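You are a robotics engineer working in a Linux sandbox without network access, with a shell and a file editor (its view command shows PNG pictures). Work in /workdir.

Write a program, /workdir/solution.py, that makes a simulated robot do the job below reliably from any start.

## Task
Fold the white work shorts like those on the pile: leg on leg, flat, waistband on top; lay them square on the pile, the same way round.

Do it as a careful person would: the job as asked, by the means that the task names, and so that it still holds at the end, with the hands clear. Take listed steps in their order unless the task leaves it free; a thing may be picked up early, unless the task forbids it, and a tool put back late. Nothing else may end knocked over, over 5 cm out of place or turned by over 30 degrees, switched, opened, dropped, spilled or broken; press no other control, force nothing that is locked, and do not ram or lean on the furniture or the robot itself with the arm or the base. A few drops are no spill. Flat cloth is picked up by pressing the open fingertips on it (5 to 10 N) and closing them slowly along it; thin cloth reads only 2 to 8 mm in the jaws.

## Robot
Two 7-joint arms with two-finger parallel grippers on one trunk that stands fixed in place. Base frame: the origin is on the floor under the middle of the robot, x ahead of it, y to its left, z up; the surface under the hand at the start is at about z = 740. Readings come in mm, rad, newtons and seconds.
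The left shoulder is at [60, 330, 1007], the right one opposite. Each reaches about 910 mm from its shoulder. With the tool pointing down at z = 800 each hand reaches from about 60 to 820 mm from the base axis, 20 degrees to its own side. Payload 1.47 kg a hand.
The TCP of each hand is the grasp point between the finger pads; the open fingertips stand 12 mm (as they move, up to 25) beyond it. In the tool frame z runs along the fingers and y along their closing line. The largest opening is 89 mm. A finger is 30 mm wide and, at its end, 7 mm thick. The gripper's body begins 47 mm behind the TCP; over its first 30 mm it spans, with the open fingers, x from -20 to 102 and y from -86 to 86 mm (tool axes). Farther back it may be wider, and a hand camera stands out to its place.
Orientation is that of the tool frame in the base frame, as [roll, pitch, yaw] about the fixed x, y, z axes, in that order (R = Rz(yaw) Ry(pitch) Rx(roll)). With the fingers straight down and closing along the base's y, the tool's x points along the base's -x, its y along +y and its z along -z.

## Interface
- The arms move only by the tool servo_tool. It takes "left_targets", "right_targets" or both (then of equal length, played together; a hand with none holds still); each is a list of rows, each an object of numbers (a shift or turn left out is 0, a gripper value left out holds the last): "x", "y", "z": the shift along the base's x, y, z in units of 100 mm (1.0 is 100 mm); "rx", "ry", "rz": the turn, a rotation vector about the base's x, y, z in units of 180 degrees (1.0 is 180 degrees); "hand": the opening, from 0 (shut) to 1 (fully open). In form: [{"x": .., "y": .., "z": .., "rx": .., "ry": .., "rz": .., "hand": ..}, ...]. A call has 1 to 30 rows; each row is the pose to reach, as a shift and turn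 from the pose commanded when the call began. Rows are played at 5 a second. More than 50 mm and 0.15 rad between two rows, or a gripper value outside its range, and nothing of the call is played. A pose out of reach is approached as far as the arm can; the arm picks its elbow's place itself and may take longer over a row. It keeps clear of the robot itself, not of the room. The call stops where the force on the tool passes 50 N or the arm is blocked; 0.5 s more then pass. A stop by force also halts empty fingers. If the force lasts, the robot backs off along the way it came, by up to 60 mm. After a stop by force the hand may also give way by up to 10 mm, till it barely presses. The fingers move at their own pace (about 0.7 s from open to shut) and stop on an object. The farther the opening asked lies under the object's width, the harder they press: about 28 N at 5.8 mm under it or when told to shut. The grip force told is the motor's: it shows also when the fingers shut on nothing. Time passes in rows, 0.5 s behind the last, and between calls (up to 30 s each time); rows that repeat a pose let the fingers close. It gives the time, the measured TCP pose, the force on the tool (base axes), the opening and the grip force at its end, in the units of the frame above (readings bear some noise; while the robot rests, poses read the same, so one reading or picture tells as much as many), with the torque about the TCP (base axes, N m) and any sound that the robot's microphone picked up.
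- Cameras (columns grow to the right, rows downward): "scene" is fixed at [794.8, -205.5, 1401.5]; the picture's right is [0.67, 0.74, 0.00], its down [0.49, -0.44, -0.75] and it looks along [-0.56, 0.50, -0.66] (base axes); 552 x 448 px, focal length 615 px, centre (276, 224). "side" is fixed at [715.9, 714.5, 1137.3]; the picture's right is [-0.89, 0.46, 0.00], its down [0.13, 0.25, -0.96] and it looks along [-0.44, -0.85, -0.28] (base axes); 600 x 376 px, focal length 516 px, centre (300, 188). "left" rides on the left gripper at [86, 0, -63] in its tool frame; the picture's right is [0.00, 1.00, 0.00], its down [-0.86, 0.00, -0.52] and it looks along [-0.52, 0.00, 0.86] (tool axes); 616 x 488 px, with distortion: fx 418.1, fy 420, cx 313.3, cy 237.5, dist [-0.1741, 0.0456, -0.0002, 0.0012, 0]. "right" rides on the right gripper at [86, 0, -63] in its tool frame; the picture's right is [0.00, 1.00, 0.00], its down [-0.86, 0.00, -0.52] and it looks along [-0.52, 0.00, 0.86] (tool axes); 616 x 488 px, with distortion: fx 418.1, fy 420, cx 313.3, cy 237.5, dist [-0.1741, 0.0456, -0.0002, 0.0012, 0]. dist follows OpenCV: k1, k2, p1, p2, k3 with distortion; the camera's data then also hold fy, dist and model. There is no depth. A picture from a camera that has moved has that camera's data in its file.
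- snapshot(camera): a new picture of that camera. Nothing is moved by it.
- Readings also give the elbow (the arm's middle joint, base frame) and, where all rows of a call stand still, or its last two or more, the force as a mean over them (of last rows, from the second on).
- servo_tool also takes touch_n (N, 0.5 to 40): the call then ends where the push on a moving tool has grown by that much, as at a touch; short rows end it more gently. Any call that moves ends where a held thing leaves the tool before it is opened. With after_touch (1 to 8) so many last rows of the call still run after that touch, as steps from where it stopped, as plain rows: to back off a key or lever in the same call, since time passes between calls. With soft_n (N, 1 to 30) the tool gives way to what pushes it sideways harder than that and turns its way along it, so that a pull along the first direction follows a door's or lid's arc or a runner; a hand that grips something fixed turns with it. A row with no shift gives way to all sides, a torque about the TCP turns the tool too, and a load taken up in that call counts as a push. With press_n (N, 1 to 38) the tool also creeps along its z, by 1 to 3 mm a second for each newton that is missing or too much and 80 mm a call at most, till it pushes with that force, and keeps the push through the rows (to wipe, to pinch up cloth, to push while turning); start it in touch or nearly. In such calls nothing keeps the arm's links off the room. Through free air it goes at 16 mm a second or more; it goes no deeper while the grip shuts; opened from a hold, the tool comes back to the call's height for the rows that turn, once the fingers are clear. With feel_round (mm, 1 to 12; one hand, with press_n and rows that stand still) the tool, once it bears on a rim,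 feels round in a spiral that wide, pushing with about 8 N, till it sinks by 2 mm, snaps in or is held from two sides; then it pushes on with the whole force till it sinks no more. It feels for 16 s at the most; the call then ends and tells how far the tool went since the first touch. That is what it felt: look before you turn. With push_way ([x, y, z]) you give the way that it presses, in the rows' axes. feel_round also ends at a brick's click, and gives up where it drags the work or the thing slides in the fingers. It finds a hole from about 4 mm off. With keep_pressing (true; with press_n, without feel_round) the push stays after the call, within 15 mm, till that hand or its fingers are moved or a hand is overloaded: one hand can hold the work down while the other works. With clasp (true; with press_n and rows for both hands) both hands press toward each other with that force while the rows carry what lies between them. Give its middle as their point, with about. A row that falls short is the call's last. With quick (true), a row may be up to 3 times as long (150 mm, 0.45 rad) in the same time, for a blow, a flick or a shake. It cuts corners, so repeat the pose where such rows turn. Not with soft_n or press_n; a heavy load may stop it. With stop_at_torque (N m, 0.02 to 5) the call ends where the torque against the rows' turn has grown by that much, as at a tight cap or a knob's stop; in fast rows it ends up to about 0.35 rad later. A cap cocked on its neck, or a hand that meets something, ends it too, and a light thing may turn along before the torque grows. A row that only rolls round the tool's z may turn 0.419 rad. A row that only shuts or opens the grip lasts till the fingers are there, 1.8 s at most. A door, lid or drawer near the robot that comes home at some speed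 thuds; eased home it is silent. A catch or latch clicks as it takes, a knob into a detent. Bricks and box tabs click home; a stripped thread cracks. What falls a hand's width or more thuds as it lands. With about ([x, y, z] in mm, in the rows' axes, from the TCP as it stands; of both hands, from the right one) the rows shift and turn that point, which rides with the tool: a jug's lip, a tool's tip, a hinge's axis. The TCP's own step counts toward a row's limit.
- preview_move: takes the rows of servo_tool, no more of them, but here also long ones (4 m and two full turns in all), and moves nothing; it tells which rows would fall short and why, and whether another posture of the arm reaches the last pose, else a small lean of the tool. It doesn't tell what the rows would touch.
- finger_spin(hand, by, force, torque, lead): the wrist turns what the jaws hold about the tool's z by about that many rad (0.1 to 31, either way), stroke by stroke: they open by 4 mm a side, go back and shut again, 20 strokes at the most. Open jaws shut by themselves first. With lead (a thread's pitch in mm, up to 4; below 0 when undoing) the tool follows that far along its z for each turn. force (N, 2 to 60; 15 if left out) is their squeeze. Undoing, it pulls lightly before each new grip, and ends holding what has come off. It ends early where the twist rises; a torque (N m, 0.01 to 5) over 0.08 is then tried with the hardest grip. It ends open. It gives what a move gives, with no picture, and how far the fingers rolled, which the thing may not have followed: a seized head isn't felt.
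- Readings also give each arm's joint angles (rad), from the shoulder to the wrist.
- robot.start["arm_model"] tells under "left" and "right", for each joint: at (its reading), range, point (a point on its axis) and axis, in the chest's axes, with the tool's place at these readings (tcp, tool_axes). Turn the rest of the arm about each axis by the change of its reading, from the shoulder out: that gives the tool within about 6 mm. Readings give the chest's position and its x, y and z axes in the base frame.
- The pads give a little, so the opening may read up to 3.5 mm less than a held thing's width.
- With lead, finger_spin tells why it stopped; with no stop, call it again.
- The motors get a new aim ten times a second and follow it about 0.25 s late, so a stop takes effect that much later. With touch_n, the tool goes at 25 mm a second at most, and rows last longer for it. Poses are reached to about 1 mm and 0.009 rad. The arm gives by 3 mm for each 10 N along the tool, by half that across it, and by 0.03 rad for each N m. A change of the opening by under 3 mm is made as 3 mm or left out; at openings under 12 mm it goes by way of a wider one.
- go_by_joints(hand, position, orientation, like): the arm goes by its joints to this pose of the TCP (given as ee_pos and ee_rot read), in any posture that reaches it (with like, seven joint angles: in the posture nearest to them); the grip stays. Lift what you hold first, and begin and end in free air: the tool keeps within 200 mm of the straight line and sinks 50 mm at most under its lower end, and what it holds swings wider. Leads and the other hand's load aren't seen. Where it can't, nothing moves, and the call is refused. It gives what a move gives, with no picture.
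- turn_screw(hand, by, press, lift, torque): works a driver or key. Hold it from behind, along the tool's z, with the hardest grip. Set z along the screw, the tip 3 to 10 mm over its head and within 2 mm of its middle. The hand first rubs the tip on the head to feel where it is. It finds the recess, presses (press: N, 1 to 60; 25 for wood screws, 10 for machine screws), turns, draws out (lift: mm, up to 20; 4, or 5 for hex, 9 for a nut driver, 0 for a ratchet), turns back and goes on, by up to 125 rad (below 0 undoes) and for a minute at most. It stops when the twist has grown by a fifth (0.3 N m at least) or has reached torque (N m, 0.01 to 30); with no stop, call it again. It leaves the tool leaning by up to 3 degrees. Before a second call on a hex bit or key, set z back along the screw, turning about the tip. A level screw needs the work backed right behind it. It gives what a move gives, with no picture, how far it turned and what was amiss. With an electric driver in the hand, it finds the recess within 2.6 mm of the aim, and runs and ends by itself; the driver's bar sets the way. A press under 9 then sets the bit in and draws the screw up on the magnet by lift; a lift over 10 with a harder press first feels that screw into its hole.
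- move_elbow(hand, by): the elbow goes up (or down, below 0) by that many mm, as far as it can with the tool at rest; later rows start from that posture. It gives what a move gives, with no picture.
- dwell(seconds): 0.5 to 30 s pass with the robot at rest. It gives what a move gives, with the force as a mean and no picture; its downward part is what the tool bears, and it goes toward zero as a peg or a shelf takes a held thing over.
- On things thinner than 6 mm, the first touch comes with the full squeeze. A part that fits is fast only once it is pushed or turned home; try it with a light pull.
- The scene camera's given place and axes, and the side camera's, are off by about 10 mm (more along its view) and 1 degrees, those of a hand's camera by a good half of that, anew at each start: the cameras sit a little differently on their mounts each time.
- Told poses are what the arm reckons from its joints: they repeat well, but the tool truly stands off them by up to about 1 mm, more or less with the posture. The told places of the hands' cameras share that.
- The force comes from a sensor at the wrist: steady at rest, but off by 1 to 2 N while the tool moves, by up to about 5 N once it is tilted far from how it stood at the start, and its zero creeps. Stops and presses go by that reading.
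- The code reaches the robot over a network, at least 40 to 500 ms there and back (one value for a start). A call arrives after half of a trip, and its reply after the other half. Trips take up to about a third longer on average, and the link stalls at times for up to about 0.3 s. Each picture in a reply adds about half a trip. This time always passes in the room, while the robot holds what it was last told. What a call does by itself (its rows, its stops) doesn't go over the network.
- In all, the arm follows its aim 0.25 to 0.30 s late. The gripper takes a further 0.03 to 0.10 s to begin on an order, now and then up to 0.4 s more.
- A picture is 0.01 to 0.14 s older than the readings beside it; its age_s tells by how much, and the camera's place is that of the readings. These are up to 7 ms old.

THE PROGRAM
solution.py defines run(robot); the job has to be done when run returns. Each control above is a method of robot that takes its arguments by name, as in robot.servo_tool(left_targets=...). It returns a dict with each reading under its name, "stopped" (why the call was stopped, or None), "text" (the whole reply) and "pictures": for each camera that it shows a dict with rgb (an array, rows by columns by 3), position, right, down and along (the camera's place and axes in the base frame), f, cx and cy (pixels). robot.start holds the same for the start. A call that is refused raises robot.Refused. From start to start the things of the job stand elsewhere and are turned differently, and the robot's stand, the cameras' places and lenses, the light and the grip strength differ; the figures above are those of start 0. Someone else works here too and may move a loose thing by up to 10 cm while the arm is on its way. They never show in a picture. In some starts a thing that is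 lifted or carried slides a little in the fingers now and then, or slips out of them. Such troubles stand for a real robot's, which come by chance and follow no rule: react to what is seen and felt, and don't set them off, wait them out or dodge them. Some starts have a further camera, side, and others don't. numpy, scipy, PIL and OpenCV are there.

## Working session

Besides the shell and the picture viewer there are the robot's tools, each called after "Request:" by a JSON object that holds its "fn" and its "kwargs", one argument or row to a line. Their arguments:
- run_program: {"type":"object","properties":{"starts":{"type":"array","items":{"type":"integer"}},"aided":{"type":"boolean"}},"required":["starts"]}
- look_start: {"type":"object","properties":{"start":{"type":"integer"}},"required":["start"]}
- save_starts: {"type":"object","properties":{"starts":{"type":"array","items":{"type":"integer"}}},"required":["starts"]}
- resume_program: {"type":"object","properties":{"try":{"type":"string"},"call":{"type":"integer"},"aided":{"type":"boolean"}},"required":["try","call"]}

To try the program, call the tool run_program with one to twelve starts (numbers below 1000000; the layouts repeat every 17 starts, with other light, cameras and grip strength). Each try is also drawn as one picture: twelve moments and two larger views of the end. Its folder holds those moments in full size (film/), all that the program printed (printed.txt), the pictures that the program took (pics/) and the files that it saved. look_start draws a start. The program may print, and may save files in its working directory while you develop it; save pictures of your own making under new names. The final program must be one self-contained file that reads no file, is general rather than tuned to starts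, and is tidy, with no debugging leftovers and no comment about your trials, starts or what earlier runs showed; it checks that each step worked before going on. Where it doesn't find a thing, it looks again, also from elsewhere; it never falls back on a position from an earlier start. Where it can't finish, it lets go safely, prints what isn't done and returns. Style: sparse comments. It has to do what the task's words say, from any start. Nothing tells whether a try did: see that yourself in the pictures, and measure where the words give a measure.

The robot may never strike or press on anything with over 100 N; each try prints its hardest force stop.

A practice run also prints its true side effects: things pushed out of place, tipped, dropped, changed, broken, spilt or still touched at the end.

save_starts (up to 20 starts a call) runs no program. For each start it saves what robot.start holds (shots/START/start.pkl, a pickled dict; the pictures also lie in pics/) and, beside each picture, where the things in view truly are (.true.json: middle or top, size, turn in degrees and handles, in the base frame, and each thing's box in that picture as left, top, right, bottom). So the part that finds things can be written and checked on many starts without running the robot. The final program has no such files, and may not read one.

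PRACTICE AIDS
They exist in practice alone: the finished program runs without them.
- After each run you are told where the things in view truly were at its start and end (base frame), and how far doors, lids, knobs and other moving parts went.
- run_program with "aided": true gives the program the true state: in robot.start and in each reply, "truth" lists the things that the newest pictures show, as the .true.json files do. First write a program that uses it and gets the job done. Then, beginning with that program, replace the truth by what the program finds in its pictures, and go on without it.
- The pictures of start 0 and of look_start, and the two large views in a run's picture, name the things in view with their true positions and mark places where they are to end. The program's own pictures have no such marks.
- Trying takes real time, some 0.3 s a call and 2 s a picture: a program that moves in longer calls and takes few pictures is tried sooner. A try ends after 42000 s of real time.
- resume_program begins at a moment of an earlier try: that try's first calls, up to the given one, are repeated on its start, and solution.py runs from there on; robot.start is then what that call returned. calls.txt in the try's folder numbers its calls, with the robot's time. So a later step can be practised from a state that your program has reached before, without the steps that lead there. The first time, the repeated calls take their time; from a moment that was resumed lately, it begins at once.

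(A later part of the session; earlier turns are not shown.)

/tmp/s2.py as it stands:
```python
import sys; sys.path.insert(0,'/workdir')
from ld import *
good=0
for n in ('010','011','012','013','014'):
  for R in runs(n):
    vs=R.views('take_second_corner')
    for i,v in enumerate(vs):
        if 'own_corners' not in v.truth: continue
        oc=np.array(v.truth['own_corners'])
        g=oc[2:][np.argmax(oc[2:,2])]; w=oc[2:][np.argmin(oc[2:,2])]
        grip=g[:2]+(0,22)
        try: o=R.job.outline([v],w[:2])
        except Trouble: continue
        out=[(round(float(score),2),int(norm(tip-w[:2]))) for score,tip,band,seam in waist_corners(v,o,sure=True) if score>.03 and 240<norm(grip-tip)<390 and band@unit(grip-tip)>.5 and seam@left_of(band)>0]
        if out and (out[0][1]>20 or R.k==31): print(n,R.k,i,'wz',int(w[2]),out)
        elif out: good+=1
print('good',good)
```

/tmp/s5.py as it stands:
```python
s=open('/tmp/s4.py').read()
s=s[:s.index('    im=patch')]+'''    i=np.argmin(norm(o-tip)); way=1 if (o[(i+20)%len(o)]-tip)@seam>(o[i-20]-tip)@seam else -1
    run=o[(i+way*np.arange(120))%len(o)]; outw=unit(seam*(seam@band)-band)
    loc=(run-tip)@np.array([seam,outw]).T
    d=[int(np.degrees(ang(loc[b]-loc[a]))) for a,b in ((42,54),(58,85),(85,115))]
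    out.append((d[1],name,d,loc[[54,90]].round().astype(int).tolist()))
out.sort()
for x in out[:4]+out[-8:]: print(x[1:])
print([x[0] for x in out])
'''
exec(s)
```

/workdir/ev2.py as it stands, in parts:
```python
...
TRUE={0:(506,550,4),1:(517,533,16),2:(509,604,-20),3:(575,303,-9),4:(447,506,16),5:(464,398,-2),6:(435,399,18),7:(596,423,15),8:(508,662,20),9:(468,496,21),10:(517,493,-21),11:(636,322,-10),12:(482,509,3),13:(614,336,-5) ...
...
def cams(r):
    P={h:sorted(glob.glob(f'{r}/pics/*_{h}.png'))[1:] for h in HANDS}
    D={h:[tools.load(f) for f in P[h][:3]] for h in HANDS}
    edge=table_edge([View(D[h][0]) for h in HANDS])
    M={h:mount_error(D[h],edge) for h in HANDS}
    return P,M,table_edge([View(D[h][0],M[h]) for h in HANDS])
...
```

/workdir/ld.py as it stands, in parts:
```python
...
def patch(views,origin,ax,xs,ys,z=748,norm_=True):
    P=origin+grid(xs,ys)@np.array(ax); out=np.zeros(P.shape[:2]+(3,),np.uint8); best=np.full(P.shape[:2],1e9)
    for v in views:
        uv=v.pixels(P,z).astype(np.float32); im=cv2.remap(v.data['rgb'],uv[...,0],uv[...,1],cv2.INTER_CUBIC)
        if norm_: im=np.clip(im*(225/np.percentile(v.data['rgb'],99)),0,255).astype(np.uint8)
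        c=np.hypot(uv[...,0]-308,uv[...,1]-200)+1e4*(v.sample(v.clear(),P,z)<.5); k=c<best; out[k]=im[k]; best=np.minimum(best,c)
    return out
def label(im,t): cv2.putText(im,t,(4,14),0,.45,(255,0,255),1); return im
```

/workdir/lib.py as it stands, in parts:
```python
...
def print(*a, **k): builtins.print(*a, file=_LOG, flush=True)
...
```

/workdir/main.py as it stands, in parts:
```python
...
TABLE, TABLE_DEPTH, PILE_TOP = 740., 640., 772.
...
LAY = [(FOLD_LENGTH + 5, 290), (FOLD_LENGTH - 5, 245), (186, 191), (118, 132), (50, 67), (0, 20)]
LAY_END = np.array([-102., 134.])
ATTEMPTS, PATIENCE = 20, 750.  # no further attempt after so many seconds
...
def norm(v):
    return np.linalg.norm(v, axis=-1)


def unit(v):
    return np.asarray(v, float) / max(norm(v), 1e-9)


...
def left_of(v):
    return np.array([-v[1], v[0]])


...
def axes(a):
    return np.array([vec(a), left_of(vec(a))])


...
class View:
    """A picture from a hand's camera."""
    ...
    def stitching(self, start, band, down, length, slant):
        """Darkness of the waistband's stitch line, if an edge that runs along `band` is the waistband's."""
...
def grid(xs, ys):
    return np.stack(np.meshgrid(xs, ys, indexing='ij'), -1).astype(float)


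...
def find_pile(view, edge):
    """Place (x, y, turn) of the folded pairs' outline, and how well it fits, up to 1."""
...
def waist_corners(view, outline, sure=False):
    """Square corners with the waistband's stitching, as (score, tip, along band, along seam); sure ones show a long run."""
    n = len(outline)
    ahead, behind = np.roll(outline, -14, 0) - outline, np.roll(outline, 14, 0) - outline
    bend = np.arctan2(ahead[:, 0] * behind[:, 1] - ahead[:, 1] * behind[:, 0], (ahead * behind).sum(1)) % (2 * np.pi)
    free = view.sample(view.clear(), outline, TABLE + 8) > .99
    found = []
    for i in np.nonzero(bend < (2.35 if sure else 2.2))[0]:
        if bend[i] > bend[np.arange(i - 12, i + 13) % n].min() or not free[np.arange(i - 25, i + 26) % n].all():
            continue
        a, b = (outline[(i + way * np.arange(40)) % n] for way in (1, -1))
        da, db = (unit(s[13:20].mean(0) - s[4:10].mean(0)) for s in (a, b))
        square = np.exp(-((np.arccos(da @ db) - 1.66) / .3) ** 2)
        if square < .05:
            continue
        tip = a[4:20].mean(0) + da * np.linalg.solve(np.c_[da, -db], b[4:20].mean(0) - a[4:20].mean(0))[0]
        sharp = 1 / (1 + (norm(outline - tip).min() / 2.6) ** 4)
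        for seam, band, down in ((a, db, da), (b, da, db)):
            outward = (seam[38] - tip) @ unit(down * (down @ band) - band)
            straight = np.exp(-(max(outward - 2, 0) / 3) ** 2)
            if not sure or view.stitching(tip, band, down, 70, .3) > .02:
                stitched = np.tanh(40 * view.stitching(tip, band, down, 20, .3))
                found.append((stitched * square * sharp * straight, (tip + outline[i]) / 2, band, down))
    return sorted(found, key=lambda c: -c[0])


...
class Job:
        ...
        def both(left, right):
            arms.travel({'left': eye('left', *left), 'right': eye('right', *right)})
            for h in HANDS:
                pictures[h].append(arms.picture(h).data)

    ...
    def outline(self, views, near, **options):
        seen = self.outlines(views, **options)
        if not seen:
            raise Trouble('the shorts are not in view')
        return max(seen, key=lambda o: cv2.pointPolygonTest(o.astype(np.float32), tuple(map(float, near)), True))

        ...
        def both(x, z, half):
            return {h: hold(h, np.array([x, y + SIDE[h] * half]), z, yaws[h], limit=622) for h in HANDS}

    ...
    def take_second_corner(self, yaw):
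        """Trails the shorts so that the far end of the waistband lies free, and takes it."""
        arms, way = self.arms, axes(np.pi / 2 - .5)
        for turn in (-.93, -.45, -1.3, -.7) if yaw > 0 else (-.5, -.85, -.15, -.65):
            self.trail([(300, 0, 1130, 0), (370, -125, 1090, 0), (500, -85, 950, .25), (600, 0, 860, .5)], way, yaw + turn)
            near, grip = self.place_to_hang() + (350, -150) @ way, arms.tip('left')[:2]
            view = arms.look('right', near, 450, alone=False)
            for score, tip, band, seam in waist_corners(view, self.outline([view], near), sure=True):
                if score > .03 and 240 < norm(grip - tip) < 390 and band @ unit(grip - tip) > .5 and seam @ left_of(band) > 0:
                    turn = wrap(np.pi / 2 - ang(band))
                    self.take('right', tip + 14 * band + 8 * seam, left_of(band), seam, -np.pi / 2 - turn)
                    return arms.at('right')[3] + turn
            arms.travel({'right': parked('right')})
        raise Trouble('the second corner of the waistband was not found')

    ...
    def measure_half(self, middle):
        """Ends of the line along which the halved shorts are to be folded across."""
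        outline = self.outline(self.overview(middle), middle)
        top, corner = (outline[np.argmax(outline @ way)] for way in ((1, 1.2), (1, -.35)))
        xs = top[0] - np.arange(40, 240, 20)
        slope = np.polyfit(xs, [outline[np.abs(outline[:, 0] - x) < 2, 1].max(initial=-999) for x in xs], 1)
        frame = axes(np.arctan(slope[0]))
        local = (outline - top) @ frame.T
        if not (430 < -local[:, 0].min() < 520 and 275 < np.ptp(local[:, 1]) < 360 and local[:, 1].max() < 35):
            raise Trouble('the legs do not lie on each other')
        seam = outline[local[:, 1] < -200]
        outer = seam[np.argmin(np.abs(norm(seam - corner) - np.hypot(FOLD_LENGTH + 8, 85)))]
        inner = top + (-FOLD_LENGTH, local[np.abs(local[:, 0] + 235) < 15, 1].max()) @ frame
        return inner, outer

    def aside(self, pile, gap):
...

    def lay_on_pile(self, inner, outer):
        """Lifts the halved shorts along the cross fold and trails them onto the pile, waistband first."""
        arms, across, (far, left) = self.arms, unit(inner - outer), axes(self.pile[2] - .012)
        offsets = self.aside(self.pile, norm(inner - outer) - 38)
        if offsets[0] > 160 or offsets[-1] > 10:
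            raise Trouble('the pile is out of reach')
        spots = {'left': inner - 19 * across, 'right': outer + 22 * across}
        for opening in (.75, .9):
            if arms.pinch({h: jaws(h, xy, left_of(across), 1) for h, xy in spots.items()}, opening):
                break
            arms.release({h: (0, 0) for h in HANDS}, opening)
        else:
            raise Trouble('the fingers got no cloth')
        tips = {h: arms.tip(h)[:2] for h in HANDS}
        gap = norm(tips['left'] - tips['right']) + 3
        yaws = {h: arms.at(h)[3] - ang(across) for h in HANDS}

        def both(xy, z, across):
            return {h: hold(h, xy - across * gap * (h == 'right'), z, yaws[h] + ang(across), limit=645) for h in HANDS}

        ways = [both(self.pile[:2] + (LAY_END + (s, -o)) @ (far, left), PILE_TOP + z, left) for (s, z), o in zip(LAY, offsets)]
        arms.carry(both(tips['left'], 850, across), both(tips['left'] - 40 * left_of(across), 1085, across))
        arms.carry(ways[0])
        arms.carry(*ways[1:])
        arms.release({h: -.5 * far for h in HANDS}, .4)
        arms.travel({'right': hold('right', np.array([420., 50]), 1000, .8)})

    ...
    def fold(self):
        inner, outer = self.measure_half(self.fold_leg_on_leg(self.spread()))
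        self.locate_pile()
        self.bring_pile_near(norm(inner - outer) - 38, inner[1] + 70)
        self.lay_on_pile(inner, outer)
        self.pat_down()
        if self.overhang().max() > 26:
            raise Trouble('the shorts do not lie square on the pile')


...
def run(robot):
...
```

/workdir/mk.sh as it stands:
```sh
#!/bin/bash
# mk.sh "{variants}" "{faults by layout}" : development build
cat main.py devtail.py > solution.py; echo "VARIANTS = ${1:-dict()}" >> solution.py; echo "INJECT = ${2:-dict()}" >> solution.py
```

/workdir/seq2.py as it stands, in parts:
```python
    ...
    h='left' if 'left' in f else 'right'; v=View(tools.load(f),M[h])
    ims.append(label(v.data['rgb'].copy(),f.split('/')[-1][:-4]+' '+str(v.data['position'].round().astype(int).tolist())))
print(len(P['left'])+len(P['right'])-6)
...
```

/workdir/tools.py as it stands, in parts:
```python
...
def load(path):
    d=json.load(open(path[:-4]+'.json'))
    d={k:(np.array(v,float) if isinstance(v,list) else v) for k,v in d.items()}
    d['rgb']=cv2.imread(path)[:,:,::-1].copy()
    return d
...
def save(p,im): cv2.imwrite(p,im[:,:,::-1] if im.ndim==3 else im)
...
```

```bash
cd /workdir; python3 - <<'E'
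s=open('main.py').read()
def rep(a,b):
    global s
    assert s.count(a)==1,a
    s=s.replace(a,b)
rep('''    """Square corners with the waistband's stitching, as (score, tip, along band, along seam); sure ones show a long run."""
''','''    """Square corners with the waistband's stitching, as (score, tip, along band, along seam).

    Sure ones also show a long run of the stitching and of the side seam."""
''')
rep("way * np.arange(40)) % n]","way * np.arange(90)) % n]")
rep("if not sure or view.stitching(tip, band, down, 70, .3) > .02:","if not sure or ((seam[-1] - tip) @ down > 62 and view.stitching(tip, band, down, 70, .3) > .02):")
rep("(-.5, -.85, -.15, -.65)","(-.15, .2, -.5, 0)")
rep("LAY_END = np.array([-102., 134.])","LAY_END = np.array([-102., 133.])")
rep('''        """Ends of the line along which the halved shorts are to be folded across."""''','''        """Ends of the line along which the halved shorts are to be folded across, and how far the waist juts past it."""''')
rep("        return inner, outer\n","        return inner, outer, max(0, (top - inner) @ unit(inner - outer))\n")
rep("def lay_on_pile(self, inner, outer):","def lay_on_pile(self, inner, outer, jut):")
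rep('''        ways = [both(self.pile[:2] + (LAY_END + (s, -o)) @ (far, left), PILE_TOP + z, left) for (s, z), o in zip(LAY, offsets)]
''','''        end = self.pile[:2] + LAY_END @ (far, left) - .6 * jut * left
        ways = [both(end + s * far - o * left, PILE_TOP + z, left) for (s, z), o in zip(LAY, offsets)]
''')
rep("        inner, outer = self.measure_half(","        inner, outer, jut = self.measure_half(")
rep("        self.lay_on_pile(inner, outer)\n","        self.lay_on_pile(inner, outer, jut)\n")
open('main.py','w').write(s)
E
diff main_015.py main.py | grep -c '^>'; python3 /tmp/s5.py | tail -3; python3 /tmp/s2.py
./mk.sh "dict()" "{}" >/dev/null 2>&1; timeout 300 python3 dry2.py 014 38 2>&1 | cut -c1-140 | tail -6; cp main.py solution.py; cp main.py main_016.py
```

```text
14
('012_79(11) 2', [24, 43, 23], [[52, 4], [79, 24]])
('015_103(1) 0', [8, 51, 70], [[54, 1], [75, 26]])
[-13, 12, 12, 13, 14, 16, 17, 18, 19, 19, 20, 22, 22, 23, 23, 23, 24, 24, 24, 25, 26, 26, 26, 27, 28, 28, 28, 29, 29, 29, 30, 30, 30, 30, 30, 30, 30, 30, 31, 31, 31, 32, 32, 32, 32, 32, 33, 34, 34, 35, 35, 36, 36, 37, 40, 40, 42, 43, 43, 51]
011 31 0 wz 766 [(0.23, 8)]
011 38 6 wz 745 [(0.11, 33)]
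012 36 3 wz 807 [(0.05, 215)]
014 7 0 wz 774 [(0.22, 23)]
014 31 0 wz 776 [(0.13, 22)]
014 31 1 wz 775 [(0.13, 18)]
014 31 3 wz 773 [(0.11, 15)]
good 43
= spread {waist: {left: [730.88, 181.98], right: [734.4, -191.21]}, frame: [[1.0, 0.01], [-0.01, 1.0]], top: [732.64, -4.61], hem: {left: [2
= fold_leg_on_leg [498.97, -146.82]
= measure_half [[480.93, -0.35], [489.26, -278.47], 0]
= find_pile [[446.13, 503.96, 0.28], 0.99]
= overhang [6.82, 0.89, 6.69, -1.18]
```

Request:
{"fn": "run_program", "kwargs": {
  "starts": [119,120,122,123,125,126,127,128,130,134,139,147],
  "aided": false
}}

```text
start 119: the program ran to its end; ended at 317 s after 175 calls; force stops 0; side effects: none; picture: runs/016_start119/film.png
truly, at the start (base frame, mm): white work shorts middle [481.0, 145.0, 773.0], its own corners (two of the hem, then the upper outer ends) [[438.0, 168.0, 741.0], [410.0, 54.0, 741.0], [511.0, 10.0, 745.0], [578.0, 145.0, 743.0]], the middle of its top edge [480.0, 66.0, 741.0], 19% lying open; folded white work shorts middle [506.0, 550.0, 764.0], turned -86.0 degrees; folded white work shorts middle [499.0, 550.0, 748.0], turned -88.0 degrees; guide rod middle [430.0, -420.0, 772.0], turned -90.0 degrees; press roller middle [370.0, -420.0, 772.0], turned -90.0 degrees; roller rest middle [395.0, -420.0, 758.0], turned -90.0 degrees
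truly, at the end (base frame, mm): white work shorts middle [485.0, 558.0, 783.0], its own corners (two of the hem, then the upper outer ends) [[523.0, 402.0, 773.0], [578.0, 399.0, 782.0], [640.0, 540.0, 779.0], [634.0, 515.0, 789.0]], the middle of its top edge [614.0, 705.0, 795.0], 31% lying open; press roller middle [370.0, -420.0, 772.0], turned -90.0 degrees; guide rod middle [430.0, -420.0, 772.0], turned -90.0 degrees; ribbed paste roller middle [300.0, -420.0, 772.0], turned -90.0 degrees; roller rest middle [395.0, -420.0, 758.0], turned -90.0 degrees; roll spindle middle [490.0, -427.0, 772.0], turned -90.0 degrees; folded white work shorts middle [506.0, 550.0, 764.0], turned -86.0 degrees; paster frame middle [425.0, -670.0, 791.0], turned -90.0 degrees

start 120: the program ran to its end; ended at 289 s after 159 calls; force stops 0; side effects: none; picture: runs/016_start120/film.png
truly, at the start (base frame, mm): white work shorts middle [505.0, 107.0, 773.0], its own corners (two of the hem, then the upper outer ends) [[456.0, 110.0, 741.0], [478.0, -5.0, 741.0], [588.0, -4.0, 745.0], [593.0, 147.0, 743.0]], the middle of its top edge [537.0, 34.0, 741.0], 19% lying open
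truly, at the end (base frame, mm): white work shorts middle [493.0, 538.0, 783.0], its own corners (two of the hem, then the upper outer ends) [[591.0, 418.0, 774.0], [627.0, 405.0, 772.0], [641.0, 569.0, 777.0], [630.0, 539.0, 791.0]], the middle of its top edge [586.0, 712.0, 780.0], 32% lying open; press roller middle [370.0, -470.0, 772.0], turned -90.0 degrees; guide rod middle [430.0, -470.0, 772.0], turned -90.0 degrees; ribbed paste roller middle [300.0, -470.0, 772.0], turned -90.0 degrees; roller rest middle [395.0, -470.0, 758.0], turned -90.0 degrees; roll spindle middle [490.0, -477.0, 772.0], turned -90.0 degrees; folded white work shorts middle [513.0, 531.0, 764.0], turned -72.0 degrees; folded white work shorts middle [501.0, 532.0, 748.0], turned -74.0 degrees
truly, parts that move: left window turns from 0 (shut) to 40 (open) degrees: 0 at the start, 0 to 0 on the way, 0 at the end

start 122: the program ran to its end; ended at 360 s after 167 calls; force stops 0; side effects: none; picture: runs/016_start122/film.png
truly, at the start (base frame, mm): white work shorts middle [542.0, -174.0, 773.0], its own corners (two of the hem, then the upper outer ends) [[498.0, -155.0, 741.0], [480.0, -271.0, 741.0], [585.0, -306.0, 745.0], [639.0, -165.0, 743.0]], the middle of its top edge [549.0, -253.0, 741.0], 19% lying open; folded white work shorts middle [575.0, 303.0, 764.0], turned -99.0 degrees
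truly, at the end (base frame, mm): white work shorts middle [566.0, 328.0, 782.0], its own corners (two of the hem, then the upper outer ends) [[623.0, 187.0, 773.0], [651.0, 168.0, 777.0], [710.0, 275.0, 786.0], [686.0, 253.0, 786.0]], the middle of its top edge [719.0, 432.0, 796.0], 30% lying open; ribbed paste roller middle [350.0, -670.0, 772.0], turned -90.0 degrees; press roller middle [420.0, -670.0, 772.0], turned -90.0 degrees; folded white work shorts middle [575.0, 303.0, 764.0], turned -99.0 degrees

start 123: the program ran to its end; ended at 283 s after 153 calls; force stops 0; side effects: none; picture: runs/016_start123/film.png
truly, at the start (base frame, mm): white work shorts middle [495.0, 57.0, 773.0], its own corners (two of the hem, then the upper outer ends) [[448.0, 64.0, 741.0], [458.0, -53.0, 741.0], [568.0, -62.0, 745.0], [587.0, 88.0, 743.0]], the middle of its top edge [520.0, -19.0, 741.0], 19% lying open; folded white work shorts middle [447.0, 506.0, 764.0], turned -74.0 degrees; folded white work shorts middle [438.0, 513.0, 748.0], turned -76.0 degrees
truly, at the end (base frame, mm): white work shorts middle [435.0, 513.0, 782.0], its own corners (two of the hem, then the upper outer ends) [[525.0, 378.0, 774.0], [564.0, 378.0, 781.0], [595.0, 505.0, 768.0], [580.0, 508.0, 790.0]], the middle of its top edge [539.0, 681.0, 779.0], 32% lying open; press roller middle [370.0, -520.0, 772.0], turned -90.0 degrees; guide rod middle [430.0, -520.0, 772.0], turned -90.0 degrees; ribbed paste roller middle [300.0, -520.0, 772.0], turned -90.0 degrees; roller rest middle [395.0, -520.0, 758.0], turned -90.0 degrees; folded white work shorts middle [447.0, 506.0, 764.0], turned -74.0 degrees; roll spindle middle [490.0, -527.0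, 772.0], turned -90.0 degrees; folded white work shorts middle [438.0, 513.0, 748.0], turned -76.0 degrees

start 125: the program ran to its end; ended at 427 s after 226 calls; force stops 0; side effects: none; picture: runs/016_start125/film.png
truly, at the start (base frame, mm): white work shorts middle [424.0, 67.0, 773.0], its own corners (two of the hem, then the upper outer ends) [[377.0, 78.0, 741.0], [378.0, -39.0, 741.0], [487.0, -57.0, 745.0], [518.0, 91.0, 743.0]], the middle of its top edge [443.0, -11.0, 741.0], 19% lying open; folded white work shorts middle [435.0, 399.0, 764.0], turned -72.0 degrees; folded white work shorts middle [424.0, 408.0, 748.0], turned -74.0 degrees
truly, at the end (base frame, mm): white work shorts middle [415.0, 410.0, 782.0], its own corners (two of the hem, then the upper outer ends) [[517.0, 281.0, 774.0], [538.0, 283.0, 773.0], [569.0, 443.0, 779.0], [565.0, 413.0, 787.0]], the middle of its top edge [504.0, 578.0, 795.0], 32% lying open; press roller middle [370.0, -520.0, 772.0], turned -90.0 degrees; guide rod middle [430.0, -520.0, 772.0], turned -90.0 degrees; folded white work shorts middle [435.0, 399.0, 764.0], turned -72.0 degrees; ribbed paste roller middle [300.0, -520.0, 772.0], turned -90.0 degrees; roller rest middle [395.0, -520.0, 758.0], turned -90.0 degrees; folded white work shorts middle [424.0, 408.0, 748.0], turned -74.0 degrees; roll spindle middle [490.0, -527.0, 772.0], turned -90.0 degrees
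truly, parts that move: left window turns from 0 (shut) to 40 (open) degrees: 0 at the start, 0 to 0 on the way, 0 at the end

start 126: the program ran to its end; ended at 1043 s after 544 calls; force stops 0; side effects: none; picture: runs/016_start126/film.png
truly, at the start (base frame, mm): white work shorts middle [511.0, 100.0, 773.0], its own corners (two of the hem, then the upper outer ends) [[470.0, 127.0, 741.0], [432.0, 16.0, 741.0], [528.0, -38.0, 745.0], [607.0, 91.0, 743.0]], the middle of its top edge [502.0, 21.0, 741.0], 19% lying open; folded white work shorts middle [596.0, 423.0, 764.0], turned -75.0 degrees; folded white work shorts middle [587.0, 430.0, 748.0], turned -77.0 degrees; press roller middle [420.0, -470.0, 772.0], turned -90.0 degrees; guide rod middle [480.0, -470.0, 772.0], turned -90.0 degrees; ribbed paste roller middle [350.0, -470.0, 772.0], turned -90.0 degrees; roller rest middle [445.0, -470.0, 758.0], turned -90.0 degrees; roll spindle middle [540.0, -477.0, 772.0], turned -90.0 degrees
truly, at the end (base frame, mm): white work shorts middle [572.0, 439.0, 784.0], its own corners (two of the hem, then the upper outer ends) [[663.0, 347.0, 774.0], [707.0, 328.0, 780.0], [726.0, 434.0, 784.0], [728.0, 436.0, 793.0]], the middle of its top edge [670.0, 605.0, 777.0], 29% lying open; ribbed paste roller middle [350.0, -470.0, 772.0], turned -90.0 degrees; press roller middle [420.0, -470.0, 772.0], turned -90.0 degrees; guide rod middle [480.0, -470.0, 772.0], turned -90.0 degrees; roller rest middle [445.0, -470.0, 758.0], turned -90.0 degrees; roll spindle middle [540.0, -477.0, 772.0], turned -90.0 degrees; folded white work shorts middle [587.0, 419.0, 764.0], turned -72.0 degrees

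start 127: the program ran to its end; ended at 309 s after 155 calls; force stops 0; side effects: none; picture: runs/016_start127/film.png
truly, at the start (base frame, mm): white work shorts middle [477.0, 183.0, 773.0], its own corners (two of the hem, then the upper outer ends) [[437.0, 211.0, 741.0], [396.0, 101.0, 741.0], [490.0, 44.0, 745.0], [573.0, 171.0, 743.0]], the middle of its top edge [466.0, 104.0, 741.0], 19% lying open; folded white work shorts middle [508.0, 662.0, 764.0], turned -70.0 degrees; guide rod middle [430.0, -320.0, 772.0], turned -90.0 degrees; folded white work shorts middle [496.0, 672.0, 748.0], turned -73.0 degrees; press roller middle [370.0, -320.0, 772.0], turned -90.0 degrees
truly, at the end (base frame, mm): white work shorts middle [485.0, 671.0, 782.0], its own corners (two of the hem, then the upper outer ends) [[595.0, 554.0, 777.0], [622.0, 574.0, 776.0], [641.0, 685.0, 770.0], [628.0, 679.0, 787.0]], the middle of its top edge [561.0, 849.0, 789.0], 32% lying open; press roller middle [370.0, -320.0, 772.0], turned -90.0 degrees; guide rod middle [430.0, -320.0, 772.0], turned -90.0 degrees; roll spindle middle [490.0, -327.0, 772.0], turned -90.0 degrees; ribbed paste roller middle [300.0, -320.0, 772.0], turned -90.0 degrees; paster frame middle [425.0, -570.0, 791.0], turned -90.0 degrees; roller rest middle [395.0, -320.0, 758.0], turned -90.0 degrees

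start 128: the program ran to its end; ended at 321 s after 174 calls; force stops 0; side effects: none; picture: runs/016_start128/film.png
truly, at the start (base frame, mm): white work shorts middle [404.0, 52.0, 773.0], its own corners (two of the hem, then the upper outer ends) [[364.0, 80.0, 741.0], [322.0, -30.0, 741.0], [416.0, -87.0, 745.0], [500.0, 39.0, 743.0]], the middle of its top edge [393.0, -27.0, 741.0], 19% lying open; folded white work shorts middle [469.0, 495.0, 764.0], turned -69.0 degrees; folded white work shorts middle [455.0, 506.0, 748.0], turned -72.0 degrees
truly, at the end (base frame, mm): white work shorts middle [447.0, 506.0, 782.0], its own corners (two of the hem, then the upper outer ends) [[574.0, 384.0, 780.0], [585.0, 403.0, 788.0], [597.0, 534.0, 788.0], [591.0, 521.0, 793.0]], the middle of its top edge [526.0, 684.0, 778.0], 30% lying open; press roller middle [370.0, -520.0, 772.0], turned -90.0 degrees; guide rod middle [430.0, -520.0, 772.0], turned -90.0 degrees; ribbed paste roller middle [300.0, -520.0, 772.0], turned -90.0 degrees; roller rest middle [395.0, -520.0, 758.0], turned -90.0 degrees; folded white work shorts middle [469.0, 495.0, 764.0], turned -69.0 degrees; roll spindle middle [490.0, -527.0, 772.0], turned -90.0 degrees; folded white work shorts middle [455.0, 506.0, 748.0], turned -72.0 degrees

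start 130: the program ran to its end; ended at 269 s after 149 calls; force stops 0; side effects: none; picture: runs/016_start130/film.png
truly, at the start (base frame, mm): white work shorts middle [568.0, -192.0, 773.0], its own corners (two of the hem, then the upper outer ends) [[520.0, -183.0, 741.0], [528.0, -300.0, 741.0], [637.0, -312.0, 745.0], [660.0, -163.0, 743.0]], the middle of its top edge [591.0, -268.0, 741.0], 19% lying open; press roller middle [470.0, -720.0, 772.0], turned -90.0 degrees; ribbed paste roller middle [400.0, -720.0, 772.0], turned -90.0 degrees; guide rod middle [530.0, -720.0, 772.0], turned -90.0 degrees; folded white work shorts middle [637.0, 323.0, 764.0], turned -99.0 degrees; roller rest middle [495.0, -720.0, 758.0], turned -90.0 degrees; folded white work shorts middle [633.0, 332.0, 748.0], turned -102.0 degrees; roll spindle middle [590.0, -727.0, 772.0], turned -90.0 degrees
truly, at the end (base frame, mm): white work shorts middle [633.0, 340.0, 783.0], its own corners (two of the hem, then the upper outer ends) [[655.0, 221.0, 774.0], [679.0, 193.0, 775.0], [773.0, 273.0, 777.0], [749.0, 255.0, 790.0]], the middle of its top edge [789.0, 427.0, 797.0], 29% lying open

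start 134: the program ran to its end; ended at 589 s after 310 calls; force stops 0; side effects: none; picture: runs/016_start134/film.png
truly, at the start (base frame, mm): white work shorts middle [540.0, 254.0, 773.0], its own corners (two of the hem, then the upper outer ends) [[492.0, 245.0, 741.0], [541.0, 138.0, 741.0], [648.0, 166.0, 745.0], [616.0, 314.0, 743.0]], the middle of its top edge [588.0, 190.0, 741.0], 19% lying open; folded white work shorts middle [493.0, 601.0, 764.0], turned -90.0 degrees; folded white work shorts middle [484.0, 600.0, 748.0], turned -93.0 degrees; guide rod middle [480.0, -320.0, 772.0], turned -90.0 degrees; press roller middle [420.0, -320.0, 772.0], turned -90.0 degrees; roller rest middle [445.0, -320.0, 758.0], turned -90.0 degrees
truly, at the end (base frame, mm): white work shorts middle [474.0, 615.0, 783.0], its own corners (two of the hem, then the upper outer ends) [[535.0, 481.0, 774.0], [551.0, 468.0, 779.0], [622.0, 565.0, 779.0], [609.0, 555.0, 789.0]], the middle of its top edge [621.0, 737.0, 787.0], 28% lying open; ribbed paste roller middle [350.0, -320.0, 772.0], turned -90.0 degrees; press roller middle [420.0, -320.0, 772.0], turned -90.0 degrees; guide rod middle [480.0, -320.0, 772.0], turned -90.0 degrees; paster frame middle [475.0, -570.0, 791.0], turned -90.0 degrees; roller rest middle [445.0, -320.0, 758.0], turned -90.0 degrees; roll spindle middle [540.0, -327.0, 772.0], turned -90.0 degrees

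start 139: the program ran to its end; ended at 294 s after 156 calls; force stops 0; side effects: none; picture: runs/016_start139/film.png
truly, at the start (base frame, mm): white work shorts middle [542.0, -174.0, 773.0], its own corners (two of the hem, then the upper outer ends) [[498.0, -155.0, 741.0], [480.0, -271.0, 741.0], [585.0, -306.0, 745.0], [639.0, -165.0, 743.0]], the middle of its top edge [549.0, -253.0, 741.0], 19% lying open; folded white work shorts middle [575.0, 303.0, 764.0], turned -99.0 degrees; folded white work shorts middle [571.0, 311.0, 748.0], turned -102.0 degrees
truly, at the end (base frame, mm): white work shorts middle [569.0, 328.0, 782.0], its own corners (two of the hem, then the upper outer ends) [[617.0, 194.0, 774.0], [646.0, 162.0, 777.0], [714.0, 295.0, 790.0], [670.0, 249.0, 793.0]], the middle of its top edge [717.0, 424.0, 800.0], 30% lying open; ribbed paste roller middle [350.0, -670.0, 772.0], turned -90.0 degrees; press roller middle [420.0, -670.0, 772.0], turned -90.0 degrees; folded white work shorts middle [575.0, 303.0, 764.0], turned -99.0 degrees

start 147: the program ran to its end; ended at 319 s after 166 calls; force stops 0; side effects: none; picture: runs/016_start147/film.png
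truly, at the start (base frame, mm): white work shorts middle [568.0, -192.0, 773.0], its own corners (two of the hem, then the upper outer ends) [[520.0, -183.0, 741.0], [528.0, -300.0, 741.0], [637.0, -312.0, 745.0], [660.0, -163.0, 743.0]], the middle of its top edge [591.0, -268.0, 741.0], 19% lying open; press roller middle [470.0, -720.0, 772.0], turned -90.0 degrees; ribbed paste roller middle [400.0, -720.0, 772.0], turned -90.0 degrees; guide rod middle [530.0, -720.0, 772.0], turned -90.0 degrees; roller rest middle [495.0, -720.0, 758.0], turned -90.0 degrees; folded white work shorts middle [637.0, 323.0, 764.0], turned -99.0 degrees; folded white work shorts middle [633.0, 332.0, 748.0], turned -102.0 degrees; roll spindle middle [590.0, -727.0, 772.0], turned -90.0 degrees
truly, at the end (base frame, mm): white work shorts middle [627.0, 337.0, 782.0], its own corners (two of the hem, then the upper outer ends) [[645.0, 190.0, 773.0], [675.0, 181.0, 774.0], [771.0, 282.0, 788.0], [753.0, 268.0, 788.0]], the middle of its top edge [785.0, 453.0, 790.0], 31% lying open
```

```bash
cd /workdir; cat runs/016_start*/printed.txt | head; python3 ev3.py 016; cp pics/s1.png pics/s2.png; python3 ev2.py 016 "{120:(513,531,18),126:(587,419,18),128:(469,495,21),130:(637,323,-9),147:(637,323,-9)}"
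```

```text
119 0 look -1 fit 0.98 true start - found [5.3 2.7] -0.5 deg over [-1, -4, 13, 2] size [289. 315.]
120 1 look -2 fit 0.98 true start - found [ 50.4 160.3] -3.2 deg over [0, -4, 7, -1] size [285. 312.]
122 3 look -1 fit 0.99 true start - found [3.8 1.5] 0.3 deg over [-1, -3, 3, -13] size [281. 300.]
123 4 look -1 fit 0.98 true start - found [3.6 1.3] -0.3 deg over [1, -5, -2, 3] size [278. 315.]
125 6 look -1 fit 0.98 true start - found [2.8 1.3] -0.2 deg over [4, 3, 1, -4] size [283. 316.]
126 7 look -2 fit 1.00 true start - found [ 47.5 136.8] -4.1 deg over [1, -9, 0, -14] size [279. 294.]
127 8 look -2 fit 0.97 true start - found [ 84.8 253.6] -2.5 deg over [0, -3, 3, -11] size [281. 303.]
128 9 look -1 fit 0.97 true start - found [3.1 2.3] 0.2 deg over [0, 0, -2, -14] size [276. 304.]
130 11 look -1 fit 0.99 true start - found [ 2.5 -0.8] -0.4 deg over [4, -4, -4, -13] size [278. 300.]
134 15 look -2 fit 0.95 true start - found [ 37.3 124. ] -3.7 deg over [1, -3, -2, -13] size [276. 301.]
139 3 look -1 fit 0.98 true start - found [2.8 1.3] 0.1 deg over [2, -1, -1, -15] size [279. 302.]
147 11 look -1 fit 0.97 true start - found [ 2.5 -0.1] -0.3 deg over [2, -3, 1, 0] size [281. 313.]
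119 0 over true box far,left,near,right [-6, -6, 16, 4] 
120 1 over true box far,left,near,right [-5, -8, 9, -1] 
122 3 over true box far,left,near,right [-3, -4, 5, -13] 
123 4 over true box far,left,near,right [-1, -6, 0, 3] 
125 6 over true box far,left,near,right [2, 3, 3, -4] 
126 7 over true box far,left,near,right [1, -8, 1, -16] 
127 8 over true box far,left,near,right [-11, 0, 9, -13] 
128 9 over true box far,left,near,right [-1, 0, 0, -13] 
130 11 over true box far,left,near,right [2, -2, -2, -13] 
134 15 over true box far,left,near,right [-11, -14, 7, -10] 
139 3 over true box far,left,near,right [1, -1, 0, -14] 
147 11 over true box far,left,near,right [0, -2, 3, 0] 
```

View /workdir/pics/s1.png

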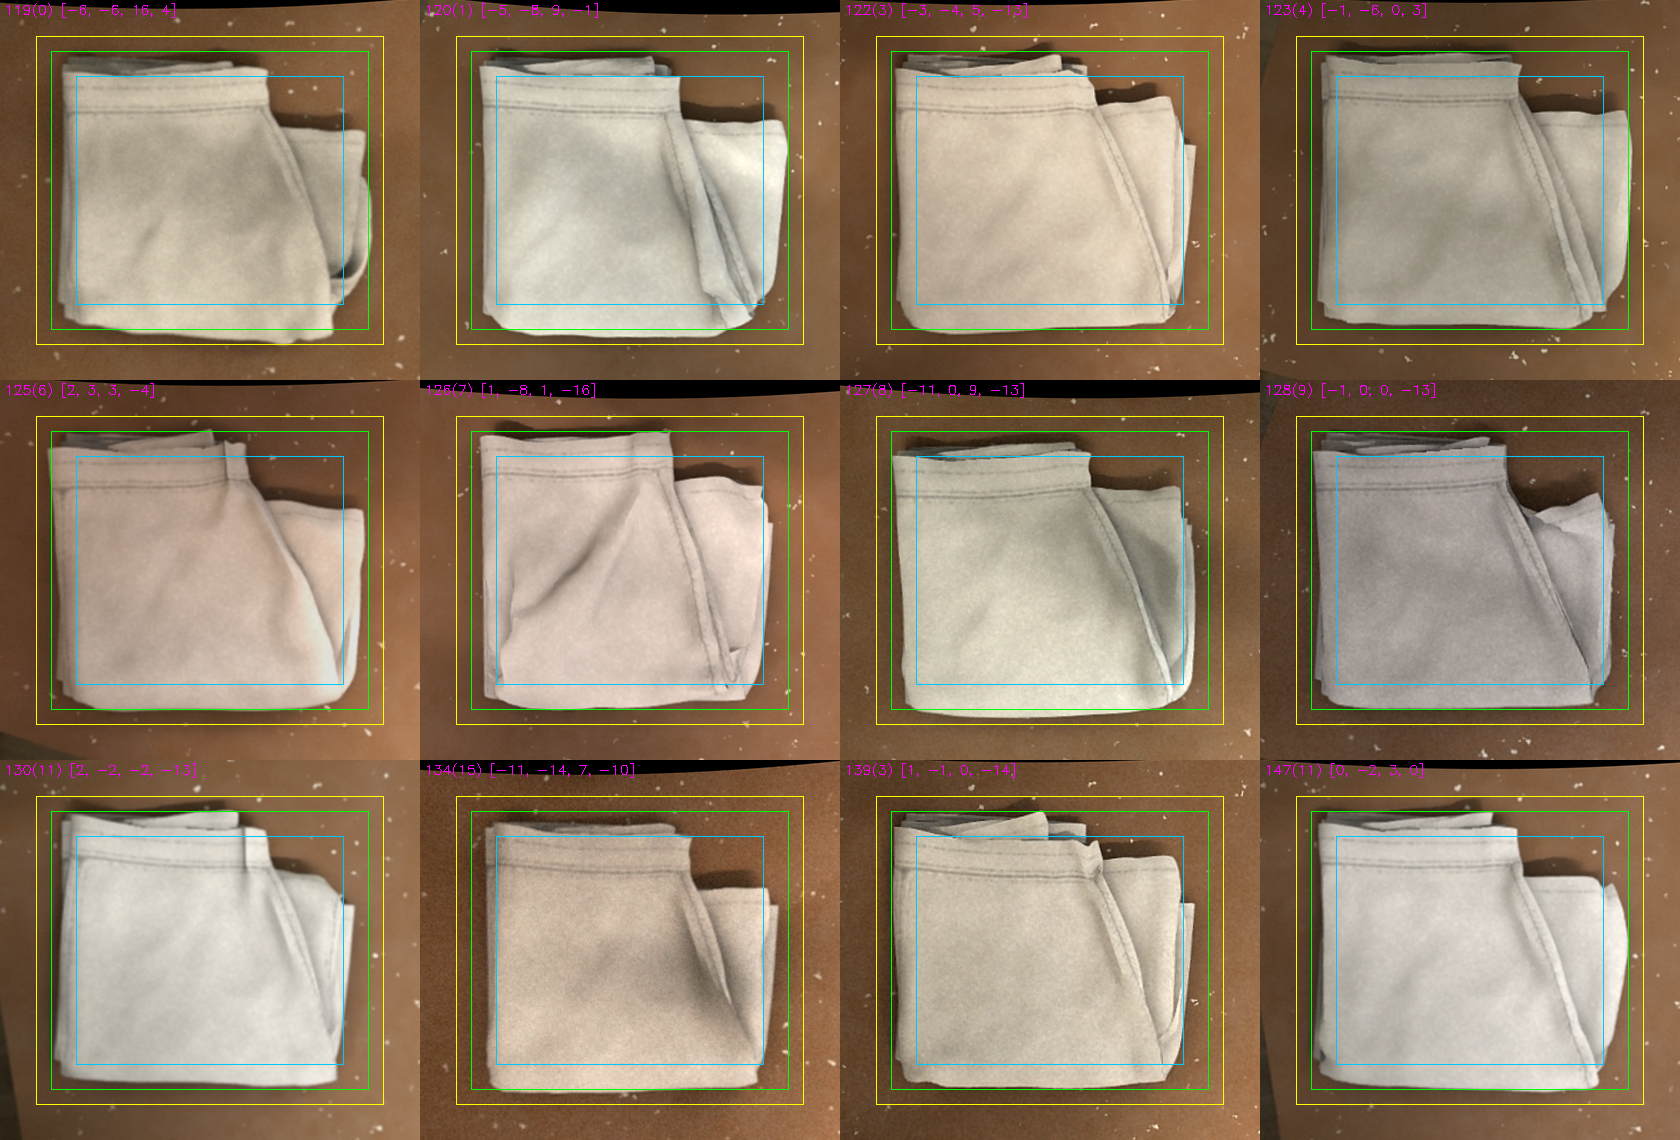

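```bash
cd /workdir; cat > /tmp/s7.py <<'E'
import sys,glob,re; sys.path.insert(0,'/workdir')
pat=sys.argv[1]; sys.argv=sys.argv[:1]
from ld import *
from ev2 import cams, TRUE
import pickle
from multiprocessing import Pool
def one(r):
    rows=[]
    k=int(r.split('start')[-1]); name=r[5:8]+'_'+str(k)
    try: P,M,edge=cams(r)
    except Exception as e: return rows
    F=sorted(P['left'][3:]+P['right'][3:],key=lambda f:int(f.split('/')[-1].split('_')[0]))
    V=[View(tools.load(f),M['left' if 'left' in f else 'right']) for f in F]
    z=[v.data['position'][2] for v in V]; t=TRUE[k%17]
    for i in range(2,len(V)-1):
        if abs(z[i]-1260)<8 and abs(z[i-1]-1300)<8 and abs(z[i-2]-1300)<8 and V[i].data['position'][1]>250 and V[i-1].data['position'][1]<60:
            n=i+1
            while n<len(V) and abs(z[n]-1260)<8: n+=1
            if n>=len(V) or abs(z[n]-1300)>8 or V[n].data['position'][1]<200: continue
            j=Job.__new__(Job); j.edge=edge; j.pile=np.array([t[0]-3,t[1],np.radians(t[2])])
            j.overview=lambda m,i=i:V[i-2:i]
            mid=(V[i-2].data['position'][:2]+V[i-1].data['position'][:2])/2+(10,0)
            try: inner,outer,jut=j.measure_half(mid)
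            except Trouble as e: continue
            o=j.outline(V[i-2:i],mid); ac=unit(inner-outer); fr=np.array([-left_of(ac),ac]); loc=(o-inner)@fr.T
            half=patch(V[i-2:i],inner,fr,np.arange(280,-270,-1.5),np.arange(50,-350,-1.5))
            # spread shorts just before the first flip
            f2=j.outline(V[i-6:i-4],mid+(0,140)) if i>=6 else None
            j.pile,fit=find_pile(V[n-1],edge); A=axes(j.pile[2]); c=j.pile[:2]+np.array([3,1.])@A
            fin=patch([V[n]],c,A,np.arange(170,-170,-.5),np.arange(190,-190,-.5),784)
            bare=patch([V[n-1]],c,A,np.arange(170,-170,-.5),np.arange(190,-190,-.5),768)
            rows.append(dict(name=name,lay=k%17,loc=loc,jut=jut,gap=norm(inner-outer),half=half,fin=fin,bare=bare,flat=f2,inner=inner,fr=fr))
    return rows
with Pool(4) as p: rows=sum(p.map(one,sorted(glob.glob(f'runs/{pat}_start*'))),[])
pickle.dump(rows,open('/tmp/s7.pkl','wb'))
for x in sorted(rows,key=lambda x:np.ptp(x['loc'][:,1])):
    l=x['loc']; print(x['name'],x['lay'],'half width %.0f'%np.ptp(l[:,1]),'left %.0f right %.0f at %.0f'%(l[:,1].max(),l[:,1].min(),l[np.argmin(l[:,1]),0]),'gap %.0f'%x['gap'])
E
nproc; timeout 575 python3 /tmp/s7.py '01[56]'
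```

```text
2
015_115 13 half width 297 left 4 right -293 at -179 gap 267
016_126 7 half width 304 left 17 right -287 at -136 gap 248
016_139 3 half width 305 left 2 right -303 at -172 gap 264
015_105 3 half width 305 left 2 right -303 at -173 gap 275
016_122 3 half width 307 left 3 right -305 at -183 gap 275
016_130 11 half width 309 left -1 right -310 at -192 gap 278
015_104 2 half width 312 left 4 right -308 at -175 gap 274
016_134 15 half width 313 left 6 right -307 at -189 gap 268
016_123 4 half width 313 left 1 right -312 at -156 gap 285
015_107 5 half width 314 left 2 right -312 at -193 gap 278
015_112 10 half width 315 left 3 right -312 at -179 gap 270
016_127 8 half width 317 left 6 right -312 at -185 gap 276
016_128 9 half width 317 left 8 right -309 at -165 gap 271
015_114 12 half width 319 left 4 right -315 at -176 gap 278
015_118 16 half width 319 left 4 right -315 at -175 gap 285
016_125 6 half width 321 left 10 right -311 at -191 gap 279
015_103 1 half width 322 left 1 right -321 at -178 gap 265
016_147 11 half width 326 left 6 right -320 at -190 gap 274
016_120 1 half width 330 left 9 right -321 at -184 gap 274
016_119 0 half width 331 left 8 right -323 at -195 gap 273
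015_116 14 half width 333 left 9 right -324 at -193 gap 275
015_110 8 half width 334 left 14 right -320 at -195 gap 270
015_103 1 half width 335 left 9 right -326 at -197 gap 278
016_126 7 half width 343 left 17 right -327 at -187 gap 275
015_102 0 half width 351 left 19 right -332 at -186 gap 267
```

```bash
cd /workdir; python3 - <<'E'
import pickle,cv2,numpy as np,tools
from ld import label
R=pickle.load(open('/tmp/s7.pkl','rb'))
R=sorted(R,key=lambda x:np.ptp(x['loc'][:,1]))
def marks(im):
    im=im.copy()
    for b,col in ((158.5,(0,255,0)),(133.5,(0,200,255))):
        for s in (1,-1): cv2.line(im,(int((190-s*b)*2),0),(int((190-s*b)*2),680),col,1)
    return im
ims=[label(marks(R[3]['bare']),'bare')]
for x in R[:6]+[R[8],R[12]]:
    im=marks(x['fin']); h=cv2.resize(x['half'],None,fx=.7,fy=.7); im[250:250+h.shape[0],150:150+h.shape[1]]=h
    ims.append(label(im,f"{x['name']} half {np.ptp(x['loc'][:,1]):.0f} right {x['loc'][:,1].min():.0f}"))
tools.save('pics/s1.png',tools.grid(ims,3,640,573))
E
```

```text
(no output)
```

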